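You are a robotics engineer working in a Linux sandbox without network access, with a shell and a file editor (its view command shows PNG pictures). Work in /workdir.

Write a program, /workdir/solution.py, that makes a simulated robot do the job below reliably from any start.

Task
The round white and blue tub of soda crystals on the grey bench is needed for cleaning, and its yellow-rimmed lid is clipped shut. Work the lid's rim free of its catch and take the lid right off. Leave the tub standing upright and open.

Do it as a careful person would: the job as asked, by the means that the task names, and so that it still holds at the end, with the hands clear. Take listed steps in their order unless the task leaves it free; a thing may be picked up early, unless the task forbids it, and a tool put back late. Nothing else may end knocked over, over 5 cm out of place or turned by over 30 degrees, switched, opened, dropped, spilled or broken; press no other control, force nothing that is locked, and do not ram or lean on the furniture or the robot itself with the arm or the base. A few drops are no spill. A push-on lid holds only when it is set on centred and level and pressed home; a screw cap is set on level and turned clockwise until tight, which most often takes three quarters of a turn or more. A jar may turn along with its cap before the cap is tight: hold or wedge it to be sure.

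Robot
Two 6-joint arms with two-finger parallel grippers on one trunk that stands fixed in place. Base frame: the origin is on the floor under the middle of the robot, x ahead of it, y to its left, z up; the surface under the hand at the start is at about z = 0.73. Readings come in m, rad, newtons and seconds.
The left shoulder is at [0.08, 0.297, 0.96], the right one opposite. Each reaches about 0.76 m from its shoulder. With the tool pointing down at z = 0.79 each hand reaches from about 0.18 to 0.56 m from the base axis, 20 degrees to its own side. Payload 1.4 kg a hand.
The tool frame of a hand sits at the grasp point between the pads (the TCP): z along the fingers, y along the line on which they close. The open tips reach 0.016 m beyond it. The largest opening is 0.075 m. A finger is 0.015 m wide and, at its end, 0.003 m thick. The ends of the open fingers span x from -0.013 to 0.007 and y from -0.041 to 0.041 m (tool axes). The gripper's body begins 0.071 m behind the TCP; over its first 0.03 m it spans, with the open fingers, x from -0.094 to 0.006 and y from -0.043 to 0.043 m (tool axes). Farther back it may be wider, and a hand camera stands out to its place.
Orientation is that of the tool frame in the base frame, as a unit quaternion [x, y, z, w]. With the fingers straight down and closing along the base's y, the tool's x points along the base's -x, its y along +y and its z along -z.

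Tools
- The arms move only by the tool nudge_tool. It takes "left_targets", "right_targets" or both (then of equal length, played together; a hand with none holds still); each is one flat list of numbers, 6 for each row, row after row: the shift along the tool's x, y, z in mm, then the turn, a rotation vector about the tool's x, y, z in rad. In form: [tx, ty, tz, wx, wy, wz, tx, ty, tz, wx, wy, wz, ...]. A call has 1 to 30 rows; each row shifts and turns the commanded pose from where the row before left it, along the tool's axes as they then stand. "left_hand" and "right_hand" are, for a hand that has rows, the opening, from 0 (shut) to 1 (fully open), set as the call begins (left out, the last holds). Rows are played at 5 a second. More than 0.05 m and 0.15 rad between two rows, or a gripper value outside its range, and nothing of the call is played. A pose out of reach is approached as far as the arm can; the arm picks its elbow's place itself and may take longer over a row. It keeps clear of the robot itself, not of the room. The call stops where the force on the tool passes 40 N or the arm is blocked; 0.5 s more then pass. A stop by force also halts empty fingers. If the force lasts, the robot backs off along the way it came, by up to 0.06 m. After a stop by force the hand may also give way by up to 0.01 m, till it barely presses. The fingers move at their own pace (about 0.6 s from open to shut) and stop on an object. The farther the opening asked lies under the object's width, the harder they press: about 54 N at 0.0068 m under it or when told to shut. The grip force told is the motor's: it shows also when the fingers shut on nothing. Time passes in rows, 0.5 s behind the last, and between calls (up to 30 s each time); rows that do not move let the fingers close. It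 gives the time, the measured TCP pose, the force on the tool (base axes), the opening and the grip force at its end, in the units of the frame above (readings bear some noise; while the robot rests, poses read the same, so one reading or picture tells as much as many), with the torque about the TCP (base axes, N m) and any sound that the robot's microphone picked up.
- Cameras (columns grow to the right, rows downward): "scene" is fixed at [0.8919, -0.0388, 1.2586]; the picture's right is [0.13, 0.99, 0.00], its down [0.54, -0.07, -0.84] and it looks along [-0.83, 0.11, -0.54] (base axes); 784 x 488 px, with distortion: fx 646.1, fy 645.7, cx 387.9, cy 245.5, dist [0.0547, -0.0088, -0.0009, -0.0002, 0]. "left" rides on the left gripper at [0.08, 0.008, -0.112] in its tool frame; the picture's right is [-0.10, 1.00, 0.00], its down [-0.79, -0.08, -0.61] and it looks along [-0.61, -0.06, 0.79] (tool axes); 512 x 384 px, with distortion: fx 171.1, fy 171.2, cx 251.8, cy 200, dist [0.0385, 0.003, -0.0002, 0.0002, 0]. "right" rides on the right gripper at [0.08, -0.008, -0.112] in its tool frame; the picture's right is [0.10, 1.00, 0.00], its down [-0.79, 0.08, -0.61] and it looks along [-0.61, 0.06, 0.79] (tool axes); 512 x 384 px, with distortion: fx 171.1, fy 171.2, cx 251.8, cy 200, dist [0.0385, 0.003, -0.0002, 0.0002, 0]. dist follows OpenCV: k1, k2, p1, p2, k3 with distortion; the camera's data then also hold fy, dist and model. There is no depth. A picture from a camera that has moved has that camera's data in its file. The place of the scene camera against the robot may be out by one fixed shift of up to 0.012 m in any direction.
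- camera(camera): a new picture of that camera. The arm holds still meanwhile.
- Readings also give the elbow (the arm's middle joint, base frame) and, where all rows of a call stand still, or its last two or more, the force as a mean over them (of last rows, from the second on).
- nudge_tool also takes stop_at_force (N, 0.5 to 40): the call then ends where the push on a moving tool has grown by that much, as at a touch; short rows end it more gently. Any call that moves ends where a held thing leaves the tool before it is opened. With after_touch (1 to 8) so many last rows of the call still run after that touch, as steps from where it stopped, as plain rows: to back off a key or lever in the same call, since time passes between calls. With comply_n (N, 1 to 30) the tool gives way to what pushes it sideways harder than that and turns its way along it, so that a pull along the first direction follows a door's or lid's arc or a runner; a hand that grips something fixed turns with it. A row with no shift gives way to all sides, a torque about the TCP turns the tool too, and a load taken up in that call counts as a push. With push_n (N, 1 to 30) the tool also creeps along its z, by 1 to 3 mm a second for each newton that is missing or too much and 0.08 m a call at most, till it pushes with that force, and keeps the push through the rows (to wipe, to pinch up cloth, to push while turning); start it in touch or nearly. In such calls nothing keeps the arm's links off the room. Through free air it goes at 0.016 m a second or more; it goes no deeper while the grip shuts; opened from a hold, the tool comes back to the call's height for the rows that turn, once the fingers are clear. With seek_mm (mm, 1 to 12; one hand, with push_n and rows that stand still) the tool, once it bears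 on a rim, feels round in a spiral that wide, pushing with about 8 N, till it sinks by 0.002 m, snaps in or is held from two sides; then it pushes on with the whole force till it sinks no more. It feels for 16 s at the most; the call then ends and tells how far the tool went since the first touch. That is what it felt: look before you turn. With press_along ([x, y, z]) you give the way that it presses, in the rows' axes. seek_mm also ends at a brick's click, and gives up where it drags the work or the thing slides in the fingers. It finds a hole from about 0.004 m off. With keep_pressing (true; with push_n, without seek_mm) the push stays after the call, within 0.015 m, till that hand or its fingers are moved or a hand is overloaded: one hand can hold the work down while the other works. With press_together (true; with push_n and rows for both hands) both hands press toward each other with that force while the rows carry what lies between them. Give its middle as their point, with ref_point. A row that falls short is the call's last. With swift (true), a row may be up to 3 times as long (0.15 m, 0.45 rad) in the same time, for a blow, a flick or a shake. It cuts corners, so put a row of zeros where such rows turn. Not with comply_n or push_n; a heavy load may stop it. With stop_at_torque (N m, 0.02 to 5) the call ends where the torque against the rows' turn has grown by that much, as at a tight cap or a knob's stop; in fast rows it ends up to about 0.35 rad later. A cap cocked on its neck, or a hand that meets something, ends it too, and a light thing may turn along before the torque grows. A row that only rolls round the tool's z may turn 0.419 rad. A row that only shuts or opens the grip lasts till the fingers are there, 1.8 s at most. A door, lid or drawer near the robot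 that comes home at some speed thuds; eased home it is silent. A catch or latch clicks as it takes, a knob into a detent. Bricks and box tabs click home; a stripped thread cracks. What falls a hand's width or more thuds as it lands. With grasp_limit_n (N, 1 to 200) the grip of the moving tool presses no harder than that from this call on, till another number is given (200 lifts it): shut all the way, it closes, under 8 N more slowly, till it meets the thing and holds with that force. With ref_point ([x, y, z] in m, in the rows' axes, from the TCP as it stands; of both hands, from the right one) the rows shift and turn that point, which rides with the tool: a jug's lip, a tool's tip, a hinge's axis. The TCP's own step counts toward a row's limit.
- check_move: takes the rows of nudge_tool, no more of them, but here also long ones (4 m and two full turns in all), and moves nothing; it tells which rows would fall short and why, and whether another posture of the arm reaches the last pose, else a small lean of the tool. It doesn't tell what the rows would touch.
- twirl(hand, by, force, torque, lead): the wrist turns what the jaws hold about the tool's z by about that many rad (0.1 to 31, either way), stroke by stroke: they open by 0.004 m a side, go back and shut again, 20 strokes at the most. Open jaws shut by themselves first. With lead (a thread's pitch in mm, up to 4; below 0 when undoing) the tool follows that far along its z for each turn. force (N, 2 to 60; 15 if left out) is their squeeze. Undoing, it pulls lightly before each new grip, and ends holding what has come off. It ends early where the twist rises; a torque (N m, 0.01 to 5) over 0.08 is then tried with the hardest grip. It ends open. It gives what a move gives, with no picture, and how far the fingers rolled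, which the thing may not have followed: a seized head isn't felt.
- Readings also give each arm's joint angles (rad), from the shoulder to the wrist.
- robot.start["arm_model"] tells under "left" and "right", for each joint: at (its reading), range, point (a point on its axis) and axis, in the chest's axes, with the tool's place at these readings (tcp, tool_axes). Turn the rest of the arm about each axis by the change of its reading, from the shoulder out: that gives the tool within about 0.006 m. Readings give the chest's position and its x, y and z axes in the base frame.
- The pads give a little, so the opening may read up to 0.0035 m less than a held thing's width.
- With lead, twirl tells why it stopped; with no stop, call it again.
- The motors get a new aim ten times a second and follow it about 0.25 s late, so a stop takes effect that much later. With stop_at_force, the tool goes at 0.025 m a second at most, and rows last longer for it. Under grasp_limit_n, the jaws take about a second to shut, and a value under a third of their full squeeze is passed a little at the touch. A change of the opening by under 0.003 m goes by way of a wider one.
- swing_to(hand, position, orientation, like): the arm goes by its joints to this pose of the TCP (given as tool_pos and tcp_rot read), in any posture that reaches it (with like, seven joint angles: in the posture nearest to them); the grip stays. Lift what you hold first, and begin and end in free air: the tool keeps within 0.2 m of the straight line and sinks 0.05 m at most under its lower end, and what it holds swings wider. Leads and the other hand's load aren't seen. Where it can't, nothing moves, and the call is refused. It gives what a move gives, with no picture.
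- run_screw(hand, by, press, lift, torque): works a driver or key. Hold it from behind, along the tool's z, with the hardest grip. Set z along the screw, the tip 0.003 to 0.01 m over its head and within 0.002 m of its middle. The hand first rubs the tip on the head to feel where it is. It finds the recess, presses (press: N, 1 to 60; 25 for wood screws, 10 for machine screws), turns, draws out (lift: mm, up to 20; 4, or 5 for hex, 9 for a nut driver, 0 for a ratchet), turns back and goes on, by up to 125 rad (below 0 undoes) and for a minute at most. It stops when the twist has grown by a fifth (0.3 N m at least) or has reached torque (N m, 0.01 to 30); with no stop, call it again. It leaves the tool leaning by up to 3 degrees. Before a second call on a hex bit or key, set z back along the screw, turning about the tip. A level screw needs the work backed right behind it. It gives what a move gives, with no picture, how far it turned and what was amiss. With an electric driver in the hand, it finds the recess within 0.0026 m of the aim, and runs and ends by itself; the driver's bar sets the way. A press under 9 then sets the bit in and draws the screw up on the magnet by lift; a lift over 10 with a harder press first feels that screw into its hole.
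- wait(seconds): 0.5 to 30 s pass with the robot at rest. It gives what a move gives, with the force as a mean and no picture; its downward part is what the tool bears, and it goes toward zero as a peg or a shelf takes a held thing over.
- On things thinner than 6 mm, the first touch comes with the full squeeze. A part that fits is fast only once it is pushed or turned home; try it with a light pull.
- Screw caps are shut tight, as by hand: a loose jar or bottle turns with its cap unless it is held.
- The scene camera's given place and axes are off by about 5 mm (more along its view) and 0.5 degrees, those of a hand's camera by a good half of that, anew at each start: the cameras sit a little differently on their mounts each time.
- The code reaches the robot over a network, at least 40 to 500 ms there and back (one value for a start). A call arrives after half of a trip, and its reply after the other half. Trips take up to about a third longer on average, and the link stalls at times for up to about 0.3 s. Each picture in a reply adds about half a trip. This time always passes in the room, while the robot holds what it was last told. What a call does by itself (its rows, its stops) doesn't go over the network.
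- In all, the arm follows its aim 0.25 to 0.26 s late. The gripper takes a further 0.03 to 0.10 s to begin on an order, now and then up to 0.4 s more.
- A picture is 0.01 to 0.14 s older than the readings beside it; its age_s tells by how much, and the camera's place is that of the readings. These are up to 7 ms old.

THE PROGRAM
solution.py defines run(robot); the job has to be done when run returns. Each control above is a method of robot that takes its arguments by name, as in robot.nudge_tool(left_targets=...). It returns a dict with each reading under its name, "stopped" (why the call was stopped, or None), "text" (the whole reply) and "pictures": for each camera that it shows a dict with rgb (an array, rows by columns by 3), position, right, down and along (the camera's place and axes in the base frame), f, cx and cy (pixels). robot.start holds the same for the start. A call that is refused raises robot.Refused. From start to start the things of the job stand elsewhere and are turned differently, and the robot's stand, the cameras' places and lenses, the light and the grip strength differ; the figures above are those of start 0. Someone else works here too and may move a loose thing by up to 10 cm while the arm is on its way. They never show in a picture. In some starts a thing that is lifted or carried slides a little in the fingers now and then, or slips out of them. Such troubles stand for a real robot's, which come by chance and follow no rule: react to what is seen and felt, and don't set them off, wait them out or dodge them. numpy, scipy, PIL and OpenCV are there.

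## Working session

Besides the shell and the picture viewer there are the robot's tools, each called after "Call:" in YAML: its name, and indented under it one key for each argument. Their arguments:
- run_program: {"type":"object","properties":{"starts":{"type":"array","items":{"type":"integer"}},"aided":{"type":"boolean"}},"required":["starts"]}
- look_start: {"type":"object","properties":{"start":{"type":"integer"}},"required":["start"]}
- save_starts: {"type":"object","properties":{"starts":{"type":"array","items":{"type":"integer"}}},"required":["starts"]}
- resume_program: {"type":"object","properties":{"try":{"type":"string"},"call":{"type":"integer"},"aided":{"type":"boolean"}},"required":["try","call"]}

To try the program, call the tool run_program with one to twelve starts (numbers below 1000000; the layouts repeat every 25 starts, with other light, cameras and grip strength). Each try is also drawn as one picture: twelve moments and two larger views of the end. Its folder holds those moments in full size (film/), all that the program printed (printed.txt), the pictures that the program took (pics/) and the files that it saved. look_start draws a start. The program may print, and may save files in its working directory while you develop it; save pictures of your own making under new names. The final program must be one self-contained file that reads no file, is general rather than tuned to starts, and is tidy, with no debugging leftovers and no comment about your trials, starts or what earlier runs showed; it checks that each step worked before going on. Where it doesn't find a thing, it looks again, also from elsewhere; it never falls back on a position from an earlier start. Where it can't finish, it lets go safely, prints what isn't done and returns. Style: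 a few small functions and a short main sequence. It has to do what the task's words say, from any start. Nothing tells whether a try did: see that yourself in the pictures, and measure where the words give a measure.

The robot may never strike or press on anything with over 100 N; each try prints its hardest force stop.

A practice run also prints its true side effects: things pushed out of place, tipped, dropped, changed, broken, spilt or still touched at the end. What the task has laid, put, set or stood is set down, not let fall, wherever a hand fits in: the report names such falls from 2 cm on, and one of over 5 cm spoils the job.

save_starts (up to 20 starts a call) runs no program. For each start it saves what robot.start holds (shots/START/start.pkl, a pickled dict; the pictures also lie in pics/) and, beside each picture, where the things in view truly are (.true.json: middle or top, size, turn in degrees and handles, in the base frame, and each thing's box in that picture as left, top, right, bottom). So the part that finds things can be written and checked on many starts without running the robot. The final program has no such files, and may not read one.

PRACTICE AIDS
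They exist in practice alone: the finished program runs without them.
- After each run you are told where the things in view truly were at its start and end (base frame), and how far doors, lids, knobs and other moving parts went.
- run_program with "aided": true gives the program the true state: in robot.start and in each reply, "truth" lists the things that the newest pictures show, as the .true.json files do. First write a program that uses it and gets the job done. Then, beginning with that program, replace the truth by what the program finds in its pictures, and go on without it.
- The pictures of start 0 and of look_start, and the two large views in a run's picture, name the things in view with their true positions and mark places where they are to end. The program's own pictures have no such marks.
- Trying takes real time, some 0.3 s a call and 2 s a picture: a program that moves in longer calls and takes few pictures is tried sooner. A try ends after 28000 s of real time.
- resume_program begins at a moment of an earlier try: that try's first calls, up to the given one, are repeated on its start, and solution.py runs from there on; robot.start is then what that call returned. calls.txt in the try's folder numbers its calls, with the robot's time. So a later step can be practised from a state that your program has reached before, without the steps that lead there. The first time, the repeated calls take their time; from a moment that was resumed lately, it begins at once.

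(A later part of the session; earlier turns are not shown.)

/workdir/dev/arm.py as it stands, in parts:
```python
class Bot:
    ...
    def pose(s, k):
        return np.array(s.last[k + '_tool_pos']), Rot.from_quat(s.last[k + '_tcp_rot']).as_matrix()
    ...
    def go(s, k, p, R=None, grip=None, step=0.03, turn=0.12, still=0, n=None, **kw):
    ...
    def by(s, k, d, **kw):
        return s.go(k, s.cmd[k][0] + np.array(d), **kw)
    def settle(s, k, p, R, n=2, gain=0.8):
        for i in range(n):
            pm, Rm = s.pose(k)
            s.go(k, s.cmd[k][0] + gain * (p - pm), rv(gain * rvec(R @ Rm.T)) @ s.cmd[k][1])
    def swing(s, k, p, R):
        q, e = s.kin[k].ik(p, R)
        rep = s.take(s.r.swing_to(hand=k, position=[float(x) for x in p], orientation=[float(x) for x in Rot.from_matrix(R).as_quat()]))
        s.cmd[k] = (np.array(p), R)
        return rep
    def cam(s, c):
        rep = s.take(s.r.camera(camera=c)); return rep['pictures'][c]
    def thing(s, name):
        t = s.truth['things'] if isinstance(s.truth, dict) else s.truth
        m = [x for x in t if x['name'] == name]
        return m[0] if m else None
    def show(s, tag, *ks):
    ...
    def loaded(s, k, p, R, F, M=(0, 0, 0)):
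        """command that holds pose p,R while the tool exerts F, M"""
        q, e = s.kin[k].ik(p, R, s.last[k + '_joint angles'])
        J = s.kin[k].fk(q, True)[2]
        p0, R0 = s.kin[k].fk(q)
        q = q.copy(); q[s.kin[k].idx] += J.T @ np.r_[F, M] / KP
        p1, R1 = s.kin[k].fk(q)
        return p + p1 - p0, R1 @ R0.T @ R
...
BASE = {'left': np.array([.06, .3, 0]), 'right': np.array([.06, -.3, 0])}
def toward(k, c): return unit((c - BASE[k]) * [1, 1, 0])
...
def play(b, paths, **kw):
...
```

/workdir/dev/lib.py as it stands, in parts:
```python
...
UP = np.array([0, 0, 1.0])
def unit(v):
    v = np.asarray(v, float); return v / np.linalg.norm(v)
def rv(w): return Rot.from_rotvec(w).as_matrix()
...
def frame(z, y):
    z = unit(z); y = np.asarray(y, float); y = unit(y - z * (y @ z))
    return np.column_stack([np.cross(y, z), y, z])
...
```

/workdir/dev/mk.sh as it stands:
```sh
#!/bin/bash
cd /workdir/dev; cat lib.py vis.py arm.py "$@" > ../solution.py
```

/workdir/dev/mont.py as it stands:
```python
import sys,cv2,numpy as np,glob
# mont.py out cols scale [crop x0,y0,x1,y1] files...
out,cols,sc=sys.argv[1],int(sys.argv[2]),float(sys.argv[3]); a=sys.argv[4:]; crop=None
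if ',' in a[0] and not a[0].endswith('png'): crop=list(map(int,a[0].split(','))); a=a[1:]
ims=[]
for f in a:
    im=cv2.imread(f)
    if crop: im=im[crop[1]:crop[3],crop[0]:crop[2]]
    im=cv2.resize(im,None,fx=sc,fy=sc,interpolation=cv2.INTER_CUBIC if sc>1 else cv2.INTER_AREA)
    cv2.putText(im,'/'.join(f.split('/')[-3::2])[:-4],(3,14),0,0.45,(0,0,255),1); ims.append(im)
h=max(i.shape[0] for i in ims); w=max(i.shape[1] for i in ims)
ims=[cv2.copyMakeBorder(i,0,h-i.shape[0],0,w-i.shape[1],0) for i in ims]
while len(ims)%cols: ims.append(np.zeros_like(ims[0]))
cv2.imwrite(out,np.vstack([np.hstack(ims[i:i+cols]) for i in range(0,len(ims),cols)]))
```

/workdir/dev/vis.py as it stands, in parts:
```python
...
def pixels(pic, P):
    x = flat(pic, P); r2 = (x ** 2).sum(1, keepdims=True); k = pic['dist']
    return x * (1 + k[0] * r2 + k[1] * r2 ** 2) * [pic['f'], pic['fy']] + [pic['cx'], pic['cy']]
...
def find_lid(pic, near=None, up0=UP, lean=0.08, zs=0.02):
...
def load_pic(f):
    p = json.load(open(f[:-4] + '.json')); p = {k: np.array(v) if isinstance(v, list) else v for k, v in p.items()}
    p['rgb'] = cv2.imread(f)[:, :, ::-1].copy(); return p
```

View /workdir/dev/v.png

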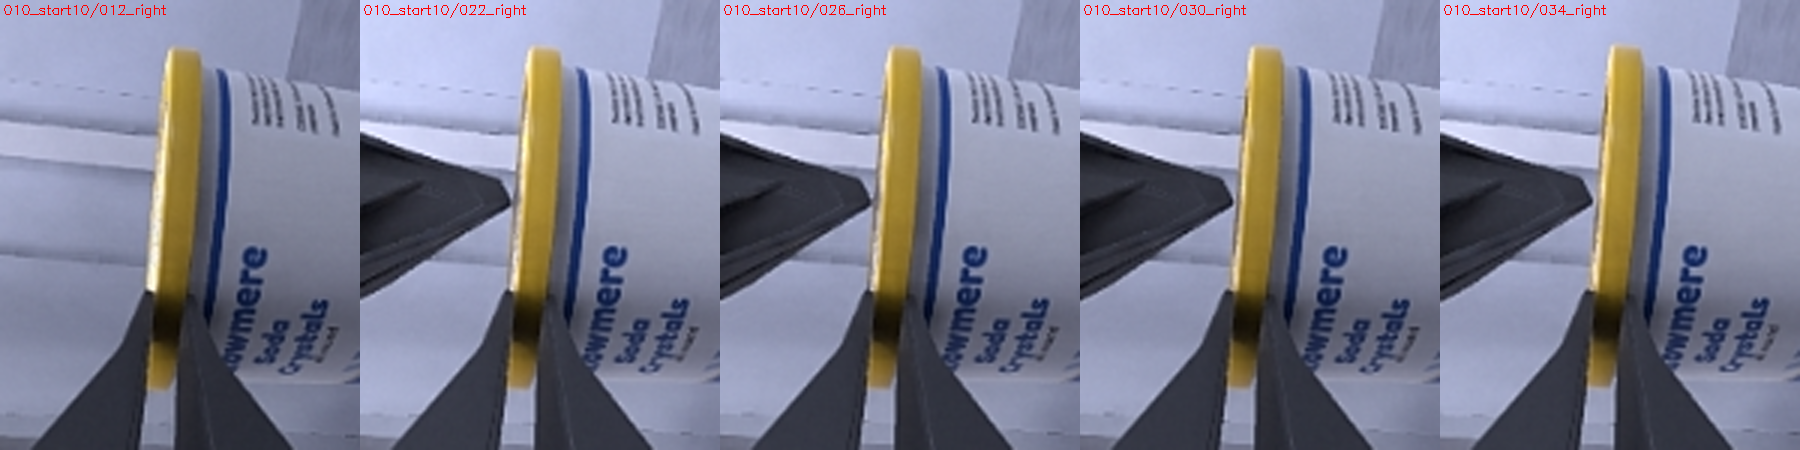

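```bash
cd /workdir/dev; cat >> arm.py <<'E'
def chord(b, h, c, uh, pitch=35, depth=0.075, extra=.006):
    a = np.radians(pitch); z = uh * np.cos(a) - UP * np.sin(a)
    R = frame(z, np.cross(UP, uh))
    b.swing(h, c - uh * .11 + UP * .04, R)
    b.go(h, c - uh * .10 + UP * .03, R, grip=1)
    cl, up, sc, cv = find_lid(b.cam(h), near=c); print('seen', (cl - c) * 1000, up, sc)
    T = rv(np.cross(UP, up)); R = T @ R; uh = T @ uh
    p = cl - up * depth - uh * .055 - R[:, 2] * .016
    b.go(h, p - uh * .02, R); b.settle(h, p, R, n=2)
    b.cam(h); b.show('pre', h)
    b.by(h, uh * (.055 - .033 + extra), step=.005); b.cam(h); b.show('in', h)
E
cat > e8.py <<'E'
def run(robot):
    b = Bot(robot)
    c = np.array(b.thing('lid')['centre'])
    k, h = 'right', 'left'
    u, uh = toward(k, c), toward(h, c)
    b.by(k, [-0.05, 0.12 * np.sign(BASE[k][1]), 0.05])
    chord(b, h, c, uh)
    b.by(h, [0, 0, 0], grip=0, still=5, grasp_limit_n=20); b.cam(h); b.show('grip', h)
    b.by(h, [0, 0, 0], grip=0, still=5, grasp_limit_n=200); b.cam(h); b.show('grip', h)
    p, R = b.pose(h)
    for F in (3, 6):
        b.go(h, *b.loaded(h, p, R, UP * F), step=.015); b.cam(h); b.show(f'F{F}', h)
    b.cam('scene')
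E
./mk.sh e8.py
```

```text
(no output)
```

Call:
run_program:
  starts: [10]
  aided: true

```text
start 10: the program ran to its end; ended at 25 s after 19 calls; force stops 0; side effects: soda tub is still touched; picture: runs/011_start10/film.png
truly, at the start (base frame, m): soda crystals tub middle [0.624, 0.184, 0.784], turned -62.0 degrees; lid middle [0.624, 0.184, 0.836], turned -62.0 degrees; aluminium blank middle [0.541, -0.251, 0.771], turned -135.0 degrees; aluminium blank middle [0.601, -0.191, 0.771], turned -135.0 degrees; blank rack middle [0.588, -0.239, 0.741], turned -135.0 degrees; aluminium blank middle [0.636, -0.227, 0.771], turned -135.0 degrees; light switch middle [0.405, -0.412, 0.782], turned to 60.0 degrees (shut 0.0, open 60.0); vice switch middle [0.356, -0.462, 0.782], turned to 0.0 degrees (shut 0.0, open 60.0); main switch middle [0.455, -0.467, 0.795], turned to 90.0 degrees (shut 0.0, open 90.0)
truly, at the end (base frame, m): soda crystals tub middle [0.665, 0.171, 0.784], turned -65.0 degrees; lid middle [0.665, 0.171, 0.836], turned -65.0 degrees; milled heart middle [0.804, -0.024, 0.743], turned -131.0 degrees; milled heart middle [0.757, -0.071, 0.743], turned -138.0 degrees; parts tray middle [0.758, -0.069, 0.739], turned -134.0 degrees; light switch middle [0.405, -0.412, 0.782], turned to 60.0 degrees (shut 0.0, open 60.0); chip brush middle [0.935, 0.136, 0.738], turned -131.0 degrees; aluminium blank middle [0.541, -0.251, 0.771], turned -135.0 degrees; vice switch middle [0.356, -0.462, 0.782], turned to 0.0 degrees (shut 0.0, open 60.0); aluminium blank middle [0.601, -0.191, 0.771], turned -135.0 degrees; main switch middle [0.455, -0.467, 0.795], turned to 90.0 degrees (shut 0.0, open 90.0); program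 switch middle [0.303, -0.515, 0.782], turned to 0.0 degrees (shut 0.0, open 60.0); blank rack middle [0.588, -0.239, 0.741], turned -135.0 degrees; aluminium blank middle [0.636, -0.227, 0.771], turned -135.0 degrees; table button middle [0.253, -0.567, 0.775], slid to -0.0 (shut 0.0, open 0.004)
truly, parts that move: light switch turns from 0 (shut) to 60 (open) degrees: 60 at the start, 60 to 60 on the way, 60 at the end; vice switch turns from 0 (shut) to 60 (open) degrees: 0 at the start, 0 to 0 on the way, 0 at the end; main switch turns from 0 (shut) to 90 (open) degrees: 90 at the start, 90 to 90 on the way, 90 at the end; program switch turns from 0 (shut) to 60 (open) degrees: 0 at the start, 0 to 0 on the way, 0 at the end; table button slides from 0 (shut) to 4 (open) mm: -0 at the start, -0 to -0 on the way, -0 at the end
seen [ 9.7931 -6.8109  6.4055] [ 0.0575 -0.0246  0.998 ] 0.7215659713355465
[pre] t=8.6 stop=None
   l p=[0.5627 0.1919 0.78  ] dq=[ 0.    0.01 -0.01  0.01  0.01 -0.  ] F=[-4.2, 0.9, 1.7] w=0.075
   tub [0.624, 0.184, 0.784] yaw -62.0 tilt 0   lid [0.624, 0.184, 0.836] yaw -62.0 tilt 0
[in] t=11.0 stop=None
   l p=[0.5885 0.1868 0.7754] dq=[ 0.    0.01 -0.01  0.01  0.01 -0.  ] F=[-5.6, 1.7, 2.8] w=0.075
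   tub [0.637, 0.181, 0.784] yaw -63.0 tilt 0   lid [0.637, 0.181, 0.836] yaw -63.0 tilt 0
[grip] t=18.0 stop=None
   l p=[0.5889 0.1873 0.7751] dq=[ 0.    0.   -0.   -0.01 -0.   -0.  ] F=[-3.2, 1.7, 2.3] w=0.0006
   tub [0.655, 0.174, 0.784] yaw -63.0 tilt 0   lid [0.655, 0.174, 0.836] yaw -63.0 tilt 0
[grip] t=20.4 stop=None
   l p=[0.589  0.1872 0.7752] dq=[ 0.    0.   -0.   -0.01 -0.   -0.  ] F=[-3.6, 0.7, 1.6] w=0.0006
   tub [0.655, 0.174, 0.784] yaw -63.0 tilt 0   lid [0.655, 0.174, 0.836] yaw -63.0 tilt 0
[F3] t=22.2 stop=None
   l p=[0.5916 0.1873 0.7779] dq=[ 0.   -0.02 -0.01 -0.03 -0.   -0.  ] F=[-7.1, 1.4, -1.4] w=0.0006
   tub [0.656, 0.174, 0.784] yaw -63.0 tilt 0   lid [0.656, 0.174, 0.836] yaw -63.0 tilt 0
[F6] t=23.9 stop=None
   l p=[0.5996 0.1848 0.7863] dq=[-0.   -0.03 -0.02 -0.05 -0.    0.  ] F=[-5.6, 2.0, -2.2] w=0.0006
   tub [0.665, 0.171, 0.784] yaw -65.0 tilt 0   lid [0.665, 0.171, 0.836] yaw -65.0 tilt 0
```

```bash
cd /workdir/dev; ls; python3 mont.py v.png 4 1.3 86,0,426,300 $(ls ../runs/011_start10/pics/*left.png | sed -n '2,5p')
```

```text
arm.py
e1.py
e2.py
e3.py
e4.py
e5.py
e6.py
e7.py
e8.py
lib.py
mk.sh
mont.py
reach.py
stiff.py
tv.py
tv2.py
tv3.py
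v.png
v1.png
v2.png
vis.py
```

View /workdir/dev/v.png

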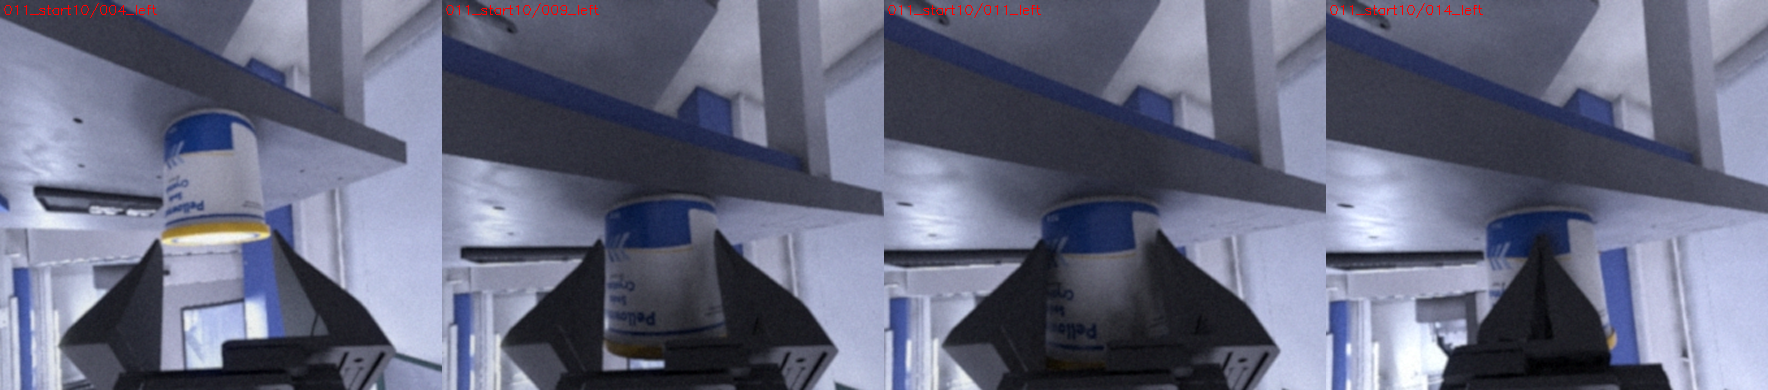

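```bash
cd /workdir/dev; cat > prof.py <<'E'
exec(open('lib.py').read()); exec(open('vis.py').read())
ims=[]
for f,c in (('../runs/011_start10/pics/004_left.png',[.624,.184,.836]),('../runs/008_start10/pics/007_right.png',[.624,.184,.836]),('../runs/004_start6/pics/003_left.png',[.643,.011,.836])):
    pic=load_pic(f); c,up,sc,_=find_lid(pic,near=np.array(c))
    # rectify onto the vertical plane through the axis, facing the camera
    d=unit(np.cross(up,np.cross(c-pic['position'],up))); s=np.cross(d,up)
    X,Z=np.meshgrid(np.arange(-.07,.07,.00025),np.arange(.015,-.125,-.00025))
    P=c+X[...,None]*s+Z[...,None]*up
    px=pixels(pic,P.reshape(-1,3)).reshape(X.shape+(2,)).astype(np.float32)
    im=cv2.remap(pic['rgb'][:,:,::-1],px[...,0],px[...,1],cv2.INTER_CUBIC)
    L=abs((c-pic['position'])@d); print(f,L,up,sc)
    for r in(.045,.05,.055):
        x=r/np.sqrt(1-(r/L)**2)
        for sg in(-1,1): cv2.line(im,(int((sg*x+.07)/.00025),0),(int((sg*x+.07)/.00025),560),(0,0,255),1)
    ims.append(im)
cv2.imwrite('v.png',np.hstack(ims))
E
python3 prof.py; grep -A12 "^22 L" ../summ.txt | cut -c1-90 | head -12
```

```text
../runs/011_start10/pics/004_left.png 0.25370432213087474 [ 0.0575 -0.0246  0.998 ] 0.7215659713355465
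../runs/008_start10/pics/007_right.png 0.25448112966226405 [-0.0863 -0.0416  0.9954] 0.8371888296571625
../runs/004_start6/pics/003_left.png 0.2548713297313022 [-0.0081 -0.055   0.9985] 0.5312791426825738
22 L [0.2981, 0.1526, 1.0223] R [0.296, -0.1519, 1.0154] chest [-0.0, -0.0002, 0.96] cam [
      soda crystals tub [0.404, 0.008, 0.784] [0.11, 0.11, 0.107] -58.0 [0.73, 0.837]
      lid [0.404, 0.008, 0.836] [0.118, 0.118, 0.01] -58.0 [0.831, 0.841]
      aluminium blank [0.574, -0.168, 0.771] [0.052, 0.02, 0.072] -90.0 [0.735, 0.807]
      aluminium blank [0.574, -0.253, 0.771] [0.052, 0.02, 0.072] -90.0 [0.735, 0.807]
      light switch [0.478, -0.405, 0.782] turns [0.18, 0.0, -0.98] [0.481, -0.405, 0.768] 
      aluminium blank [0.624, -0.168, 0.771] [0.052, 0.02, 0.072] -90.0 [0.735, 0.807]
      milled heart [0.6, 0.094, 0.743] [0.052, 0.02, 0.068] -86.0 [0.732, 0.755]
      blank rack [0.599, -0.21, 0.741] [0.182, 0.112, 0.022] -90.0 [0.73, 0.752]
      chip brush [0.579, 0.3, 0.738] [0.22, 0.051, 0.017] -86.0 [0.73, 0.747]
      main switch [0.552, -0.408, 0.795] turns [0.18, 0.0, -0.98] [0.554, -0.408, 0.781] 9
      milled heart [0.6, 0.028, 0.743] [0.052, 0.02, 0.068] -93.0 [0.732, 0.755]
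```

View /workdir/dev/v.png

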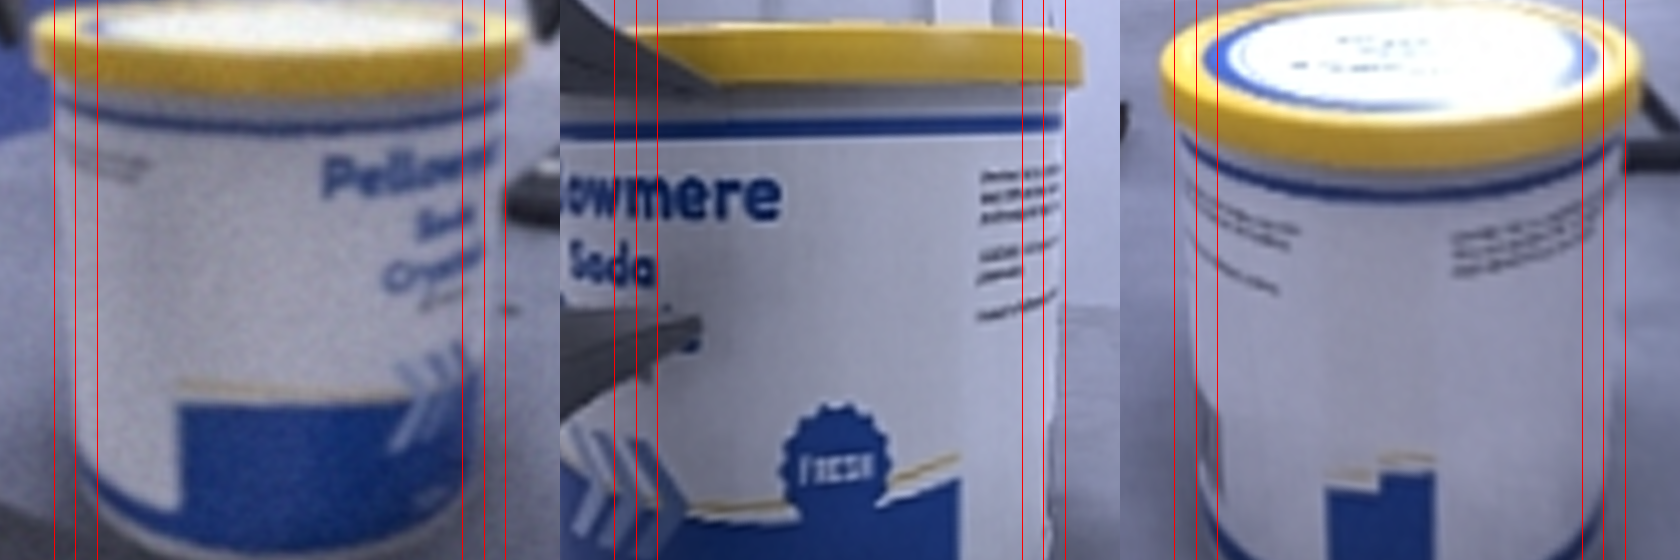

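```bash
cd /workdir/dev; cat >> arm.py <<'E'
def head(deg): return np.array([np.cos(np.radians(deg)), np.sin(np.radians(deg)), 0])
def level_to(b, k, c, n, u, dz, pitch=0., grip=.5, r=.054, over=.004, roll=1):
    """bring the fingertips to the wall at radial direction n (pointing inward), tool heading u, dz from lid middle"""
    R = rv(np.cross(UP, u) * pitch) @ frame(u, (UP if k == 'left' else -UP) * roll)
    b.swing(k, c - n * .058 - u * .07 + UP * .04, rv(np.cross(UP, u) * max(0, 0.25 - pitch)) @ R)
    b.go(k, c - n * .058 - u * .05 + UP * .025, R, grip=grip)
    cl, up, sc, cv = find_lid(b.cam(k), near=c); print('seen', (cl - c) * 1000, up, sc)
    T = rv(np.cross(UP, up)); R = T @ R; u = T @ u; n = T @ n
    def aim(): return cl - n * r + up * dz - R[:, 2] * .014
    b.go(k, aim() - u * .02, R); b.settle(k, aim() - u * .02, R, n=1)
    cl, up, sc, cv = find_lid(b.cam(k), near=cl, up0=up, lean=.02); print('seen', (cl - c) * 1000, up, sc)
    b.by(k, aim() + n * over - b.pose(k)[0], step=.005)
    return up, n
E
cat > e9.py <<'E'
def run(robot):
    b = Bot(robot)
    c = np.array(b.thing('lid')['centre'])
    k, h = 'right', 'left'
    b.by(h, [-0.05, 0.12 * np.sign(BASE[h][1]), 0.05])
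    n = head(10)
    level_to(b, k, c, n, head(40), 0)
    b.by(k, [0, 0, 0], grip=0, still=4); b.cam(k); b.show('pinch', k)
    pl, Rl = b.pose(k)
    c = np.array(b.thing('lid')['centre'])
    level_to(b, h, c, n, head(-35), -.035, grip=0, r=.052, over=0, pitch=.1)
    b.cam(h); b.cam(k); b.cam('scene'); b.show('wall', k, h)
    pr, Rr = b.pose(h)
    d = head(0)
    for Fm, P in ((7, 6), (10, 10), (13, 14), (16, 18)):
        s = np.r_[np.linspace(0, 1, 15)[1:], np.linspace(1, 0, 15)[1:]]
        play(b, {k: [b.loaded(k, pl, Rl, (UP * Fm - d * P) * x) for x in s], h: [b.loaded(h, pr, Rr, (d * P - UP * max(0, Fm - 5)) * x) for x in s]})
        b.cam(k); b.show(f'F{Fm}', k, h)
        if b.last['stopped']: break
    b.cam('scene')
E
./mk.sh e9.py
```

```text
(no output)
```

Call:
run_program:
  starts: [12]
  aided: true

```text
start 12: the program crashed; ended at 13 s after 11 calls; force stops 0; side effects: soda tub/cap is still touched; picture: runs/012_start12/film.png
truly, at the start (base frame, m): soda crystals tub middle [0.702, 0.1, 0.784], turned -65.0 degrees; aluminium blank middle [0.529, -0.333, 0.771], turned -135.0 degrees; aluminium blank middle [0.589, -0.273, 0.771], turned -135.0 degrees; lid middle [0.702, 0.1, 0.836], turned -65.0 degrees; light switch middle [0.476, -0.412, 0.782], turned to 60.0 degrees (shut 0.0, open 60.0); blank rack middle [0.577, -0.321, 0.741], turned -135.0 degrees; aluminium blank middle [0.625, -0.309, 0.771], turned -135.0 degrees; vice switch middle [0.427, -0.462, 0.782], turned to 0.0 degrees (shut 0.0, open 60.0)
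truly, at the end (base frame, m): soda crystals tub middle [0.71, 0.104, 0.784], turned -66.0 degrees; lid middle [0.71, 0.104, 0.836], turned -66.0 degrees; parts tray middle [0.747, -0.151, 0.739], turned -134.0 degrees; aluminium blank middle [0.589, -0.273, 0.771], turned -135.0 degrees; aluminium blank middle [0.625, -0.309, 0.771], turned -135.0 degrees; blank rack middle [0.577, -0.321, 0.741], turned -135.0 degrees; aluminium blank middle [0.529, -0.333, 0.771], turned -135.0 degrees
truly, parts that move: light switch turns from 0 (shut) to 60 (open) degrees: 60 at the start, 60 to 60 on the way, 60 at the end; vice switch turns from 0 (shut) to 60 (open) degrees: 0 at the start, 0 to 0 on the way, 0 at the end
seen [ 12.2432  -1.4488 -11.0059] [0.0089 0.0616 0.9981] 0.5330350755854165
seen [ 11.8655   1.5827 -10.4268] [0.0094 0.0625 0.998 ] 0.9576672559344306
[pinch] t=12.5 stop=None
   r p=[0.6544 0.0846 0.8282] dq=[-0.    0.01 -0.01  0.01  0.    0.  ] F=[-6.0, -4.6, 2.6] w=0.0081
   tub [0.71, 0.104, 0.784] yaw -66.0 tilt 0   lid [0.71, 0.104, 0.836] yaw -66.0 tilt 0
Traceback (most recent call last):
  File "solution.py", line 274, in run
    level_to(b, h, c, n, head(-35), -.035, grip=0, r=.052, over=0, pitch=.1)
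    ~~~~~~~~^^^^^^^^^^^^^^^^^^^^^^^^^^^^^^^^^^^^^^^^^^^^^^^^^^^^^^^^^^^^^^^^
  File "solution.py", line 255, in level_to
    b.swing(k, c - n * .058 - u * .07 + UP * .04, rv(np.cross(UP, u) * max(0, 0.25 - pitch)) @ R)
    ~~~~~~~^^^^^^^^^^^^^^^^^^^^^^^^^^^^^^^^^^^^^^^^^^^^^^^^^^^^^^^^^^^^^^^^^^^^^^^^^^^^^^^^^^^^^^
  File "solution.py", line 173, in swing
    rep = s.take(s.r.swing_to(hand=k, position=[float(x) for x in p], orientation=[float(x) for x in Rot.from_matrix(R).as_quat()]))
                 ~~~~~~~~~~~~^^^^^^^^^^^^^^^^^^^^^^^^^^^^^^^^^^^^^^^^^^^^^^^^^^^^^^^^^^^^^^^^^^^^^^^^^^^^^^^^^^^^^^^^^^^^^^^^^^^^^^
Refused: it found no way there; nothing moved
```

```bash
cd /workdir/dev; python3 - <<'E'
s=open('arm.py').read()
s=s.replace("def aim(): return cl - n * r + up * dz - R[:, 2] * .014","def aim(): return cl - n * r + up * dz - R[:, 2] * .013 - R[:, 0] * (.005 if R[:, 0] @ n > .3 else -.008 if R[:, 0] @ n < -.3 else 0)")
s=s.replace("b.go(k, aim() - u * .02, R); b.settle(k, aim() - u * .02, R, n=1)","b.go(k, aim() - n * .02, R); b.settle(k, aim() - n * .02, R, n=1)")
s=s.replace("c - n * .058 - u * .07 + UP * .04","c - n * .1 - u * .03 + UP * .04").replace("c - n * .058 - u * .05 + UP * .025","c - n * .09 - u * .02 + UP * .025")
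open('arm.py','w').write(s)
E
cat > e9.py <<'E'
def run(robot):
    b = Bot(robot)
    c = np.array(b.thing('lid')['centre'])
    k, h = 'left', 'right'
    b.by(h, [-0.05, 0.12 * np.sign(BASE[h][1]), 0.05])
    n = head(-15)
    level_to(b, k, c, n, head(-75), 0)
    b.by(k, [0, 0, 0], grip=0, still=4); b.cam(k); b.show('pinch', k)
    pl, Rl = b.pose(k)
    c = np.array(b.thing('lid')['centre'])
    level_to(b, h, c, n, head(28), -.035, grip=0, r=.052, over=0, pitch=.15, roll=-1)
    b.cam(h); b.cam(k); b.cam('scene'); b.show('wall', k, h)
    pr, Rr = b.pose(h)
    d = head(-10)
    for Fm, P in ((7, 6), (11, 10), (15, 14), (19, 18)):
        s = np.r_[np.linspace(0, 1, 15)[1:], np.linspace(1, 0, 15)[1:]]
        play(b, {k: [b.loaded(k, pl, Rl, (UP * Fm - d * P) * x) for x in s], h: [b.loaded(h, pr, Rr, (d * P - UP * max(0, Fm - 6)) * x) for x in s]})
        b.cam(k); b.show(f'F{Fm}', k, h)
        if b.last['stopped']: break
    b.cam('scene')
E
./mk.sh e9.py
```

```text
(no output)
```

Call:
run_program:
  starts: [9]
  aided: true

```text
start 9: the program crashed; ended at 20 s after 21 calls; force stops 0; side effects: soda tub was pushed out of place; soda tub is still touched; soda tub/cap is still touched; picture: runs/013_start9/film.png
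truly, at the start (base frame, m): soda crystals tub middle [0.588, 0.024, 0.784], turned -69.0 degrees; lid middle [0.588, 0.024, 0.836], turned -69.0 degrees; light switch middle [0.405, -0.412, 0.782], turned to 60.0 degrees (shut 0.0, open 60.0); vice switch middle [0.356, -0.462, 0.782], turned to 0.0 degrees (shut 0.0, open 60.0); main switch middle [0.455, -0.467, 0.795], turned to 90.0 degrees (shut 0.0, open 90.0); aluminium blank middle [0.576, -0.367, 0.771], turned -135.0 degrees; aluminium blank middle [0.636, -0.307, 0.771], turned -135.0 degrees; program switch middle [0.303, -0.515, 0.782], turned to 0.0 degrees (shut 0.0, open 60.0)
truly, at the end (base frame, m): soda crystals tub middle [0.65, 0.113, 0.784], turned -51.0 degrees; lid middle [0.65, 0.113, 0.836], turned -51.0 degrees; milled heart middle [0.793, -0.187, 0.743], turned -138.0 degrees; parts tray middle [0.793, -0.185, 0.739], turned -134.0 degrees; chip brush middle [0.97, 0.02, 0.738], turned -131.0 degrees; aluminium blank middle [0.636, -0.307, 0.771], turned -135.0 degrees
truly, parts that move: light switch turns from 0 (shut) to 60 (open) degrees: 60 at the start, 60 to 60 on the way, 60 at the end; vice switch turns from 0 (shut) to 60 (open) degrees: 0 at the start, 0 to 0 on the way, 0 at the end; main switch turns from 0 (shut) to 90 (open) degrees: 90 at the start, 90 to 90 on the way, 90 at the end; program switch turns from 0 (shut) to 60 (open) degrees: 0 at the start, 0 to 0 on the way, 0 at the end; table button slides from 0 (shut) to 4 (open) mm: -0 at the start, -0 to -0 on the way, -0 at the end
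seen [-17.6118  -3.9286  19.7324] [-0.0503  0.0287  0.9983] 0.4740749963721835
seen [-17.2503  -4.5206  19.4422] [-0.0515  0.0268  0.9983] 0.4667932453385321
[pinch] t=10.4 stop=None
   l p=[0.5106 0.0432 0.8523] dq=[ 0.07  0.21 -0.08 -0.02  0.09  0.13] F=[-2.1, 0.8, 2.0] w=0.0084
   tub [0.592, 0.022, 0.784] yaw -68.0 tilt 0   lid [0.592, 0.022, 0.836] yaw -68.0 tilt 0 right hand out of reach, approached as far as the arm can: row 5 (row 5: joint 4 at its end (1 is at the shoulder); short by 0.029 m and 0.0 rad) left hand out of reach, approached as far as the arm can: row 1 (row 1: joint 4 at its end (1 is at the shoulder); short by 0.016 m and 0.052 rad) left hand out of reach, approached as far as the arm can: row 1 (row 1: joint 4 at its end (1 is at the shoulder); short by 0.014 m and 0.07 rad)
seen [ 4.7695 49.8219  5.6247] [-0.0349 -0.04    0.9986] 0.01267668930664021
seen [ 4.2378 49.6129  3.746 ] [-0.0346 -0.0398  0.9986] 0.004098323740553589
[wall] t=19.1 stop=None
   l p=[0.5633 0.1058 0.8537] dq=[ 0.16  0.21 -0.06 -0.03 -0.12  0.14] F=[8.3, 11.5, -0.4] w=0.0085
   r p=[0.5289 0.0965 0.8521] dq=[ 0.    0.08 -0.    0.37 -0.02 -0.11] F=[-15.6, -12.7, 16.1] w=0.0083
   tub [0.65, 0.113, 0.784] yaw -51.0 tilt 0   lid [0.65, 0.113, 0.836] yaw -51.0 tilt 0
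Traceback (most recent call last):
  File "solution.py", line 280, in run
    play(b, {k: [b.loaded(k, pl, Rl, (UP * Fm - d * P) * x) for x in s], h: [b.loaded(h, pr, Rr, (d * P - UP * max(0, Fm - 6)) * x) for x in s]})
    ~~~~^^^^^^^^^^^^^^^^^^^^^^^^^^^^^^^^^^^^^^^^^^^^^^^^^^^^^^^^^^^^^^^^^^^^^^^^^^^^^^^^^^^^^^^^^^^^^^^^^^^^^^^^^^^^^^^^^^^^^^^^^^^^^^^^^^^^^^^^^
  File "solution.py", line 237, in play
    rep = b.take(b.r.nudge_tool(**a, **kw))
                 ~~~~~~~~~~~~~~^^^^^^^^^^^
Refused: row 1 steps farther than a row can; nothing moved
```

```bash
cd /workdir/dev; R=../runs/013_start9; ls $R/pics $R/film | tr '\n' ' '; python3 mont.py v.png 3 0.75 $R/film/0{4,6,8}* $(ls $R/pics/*left.png | sed -n '4p') $(ls $R/pics/*right.png | sed -n '2,3p')
```

```text
../runs/013_start9/film: 00_0s.png 01_0s.png 02_6s.png 03_6s.png 04_12s.png 05_12s.png 06_19s.png 07_19s.png 08_19s.png 09_19s.png 10_20s.png 11_20s.png  ../runs/013_start9/pics: 000_left.json 000_left.png 000_right.json 000_right.png 000_scene.json 000_scene.png 004_left.json 004_left.png 008_left.json 008_left.png 011_left.json 011_left.png 015_right.json 015_right.png 018_right.json 018_right.png 021_right.json 021_right.png 022_left.json 022_left.png 023_scene.json 023_scene.png 
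```

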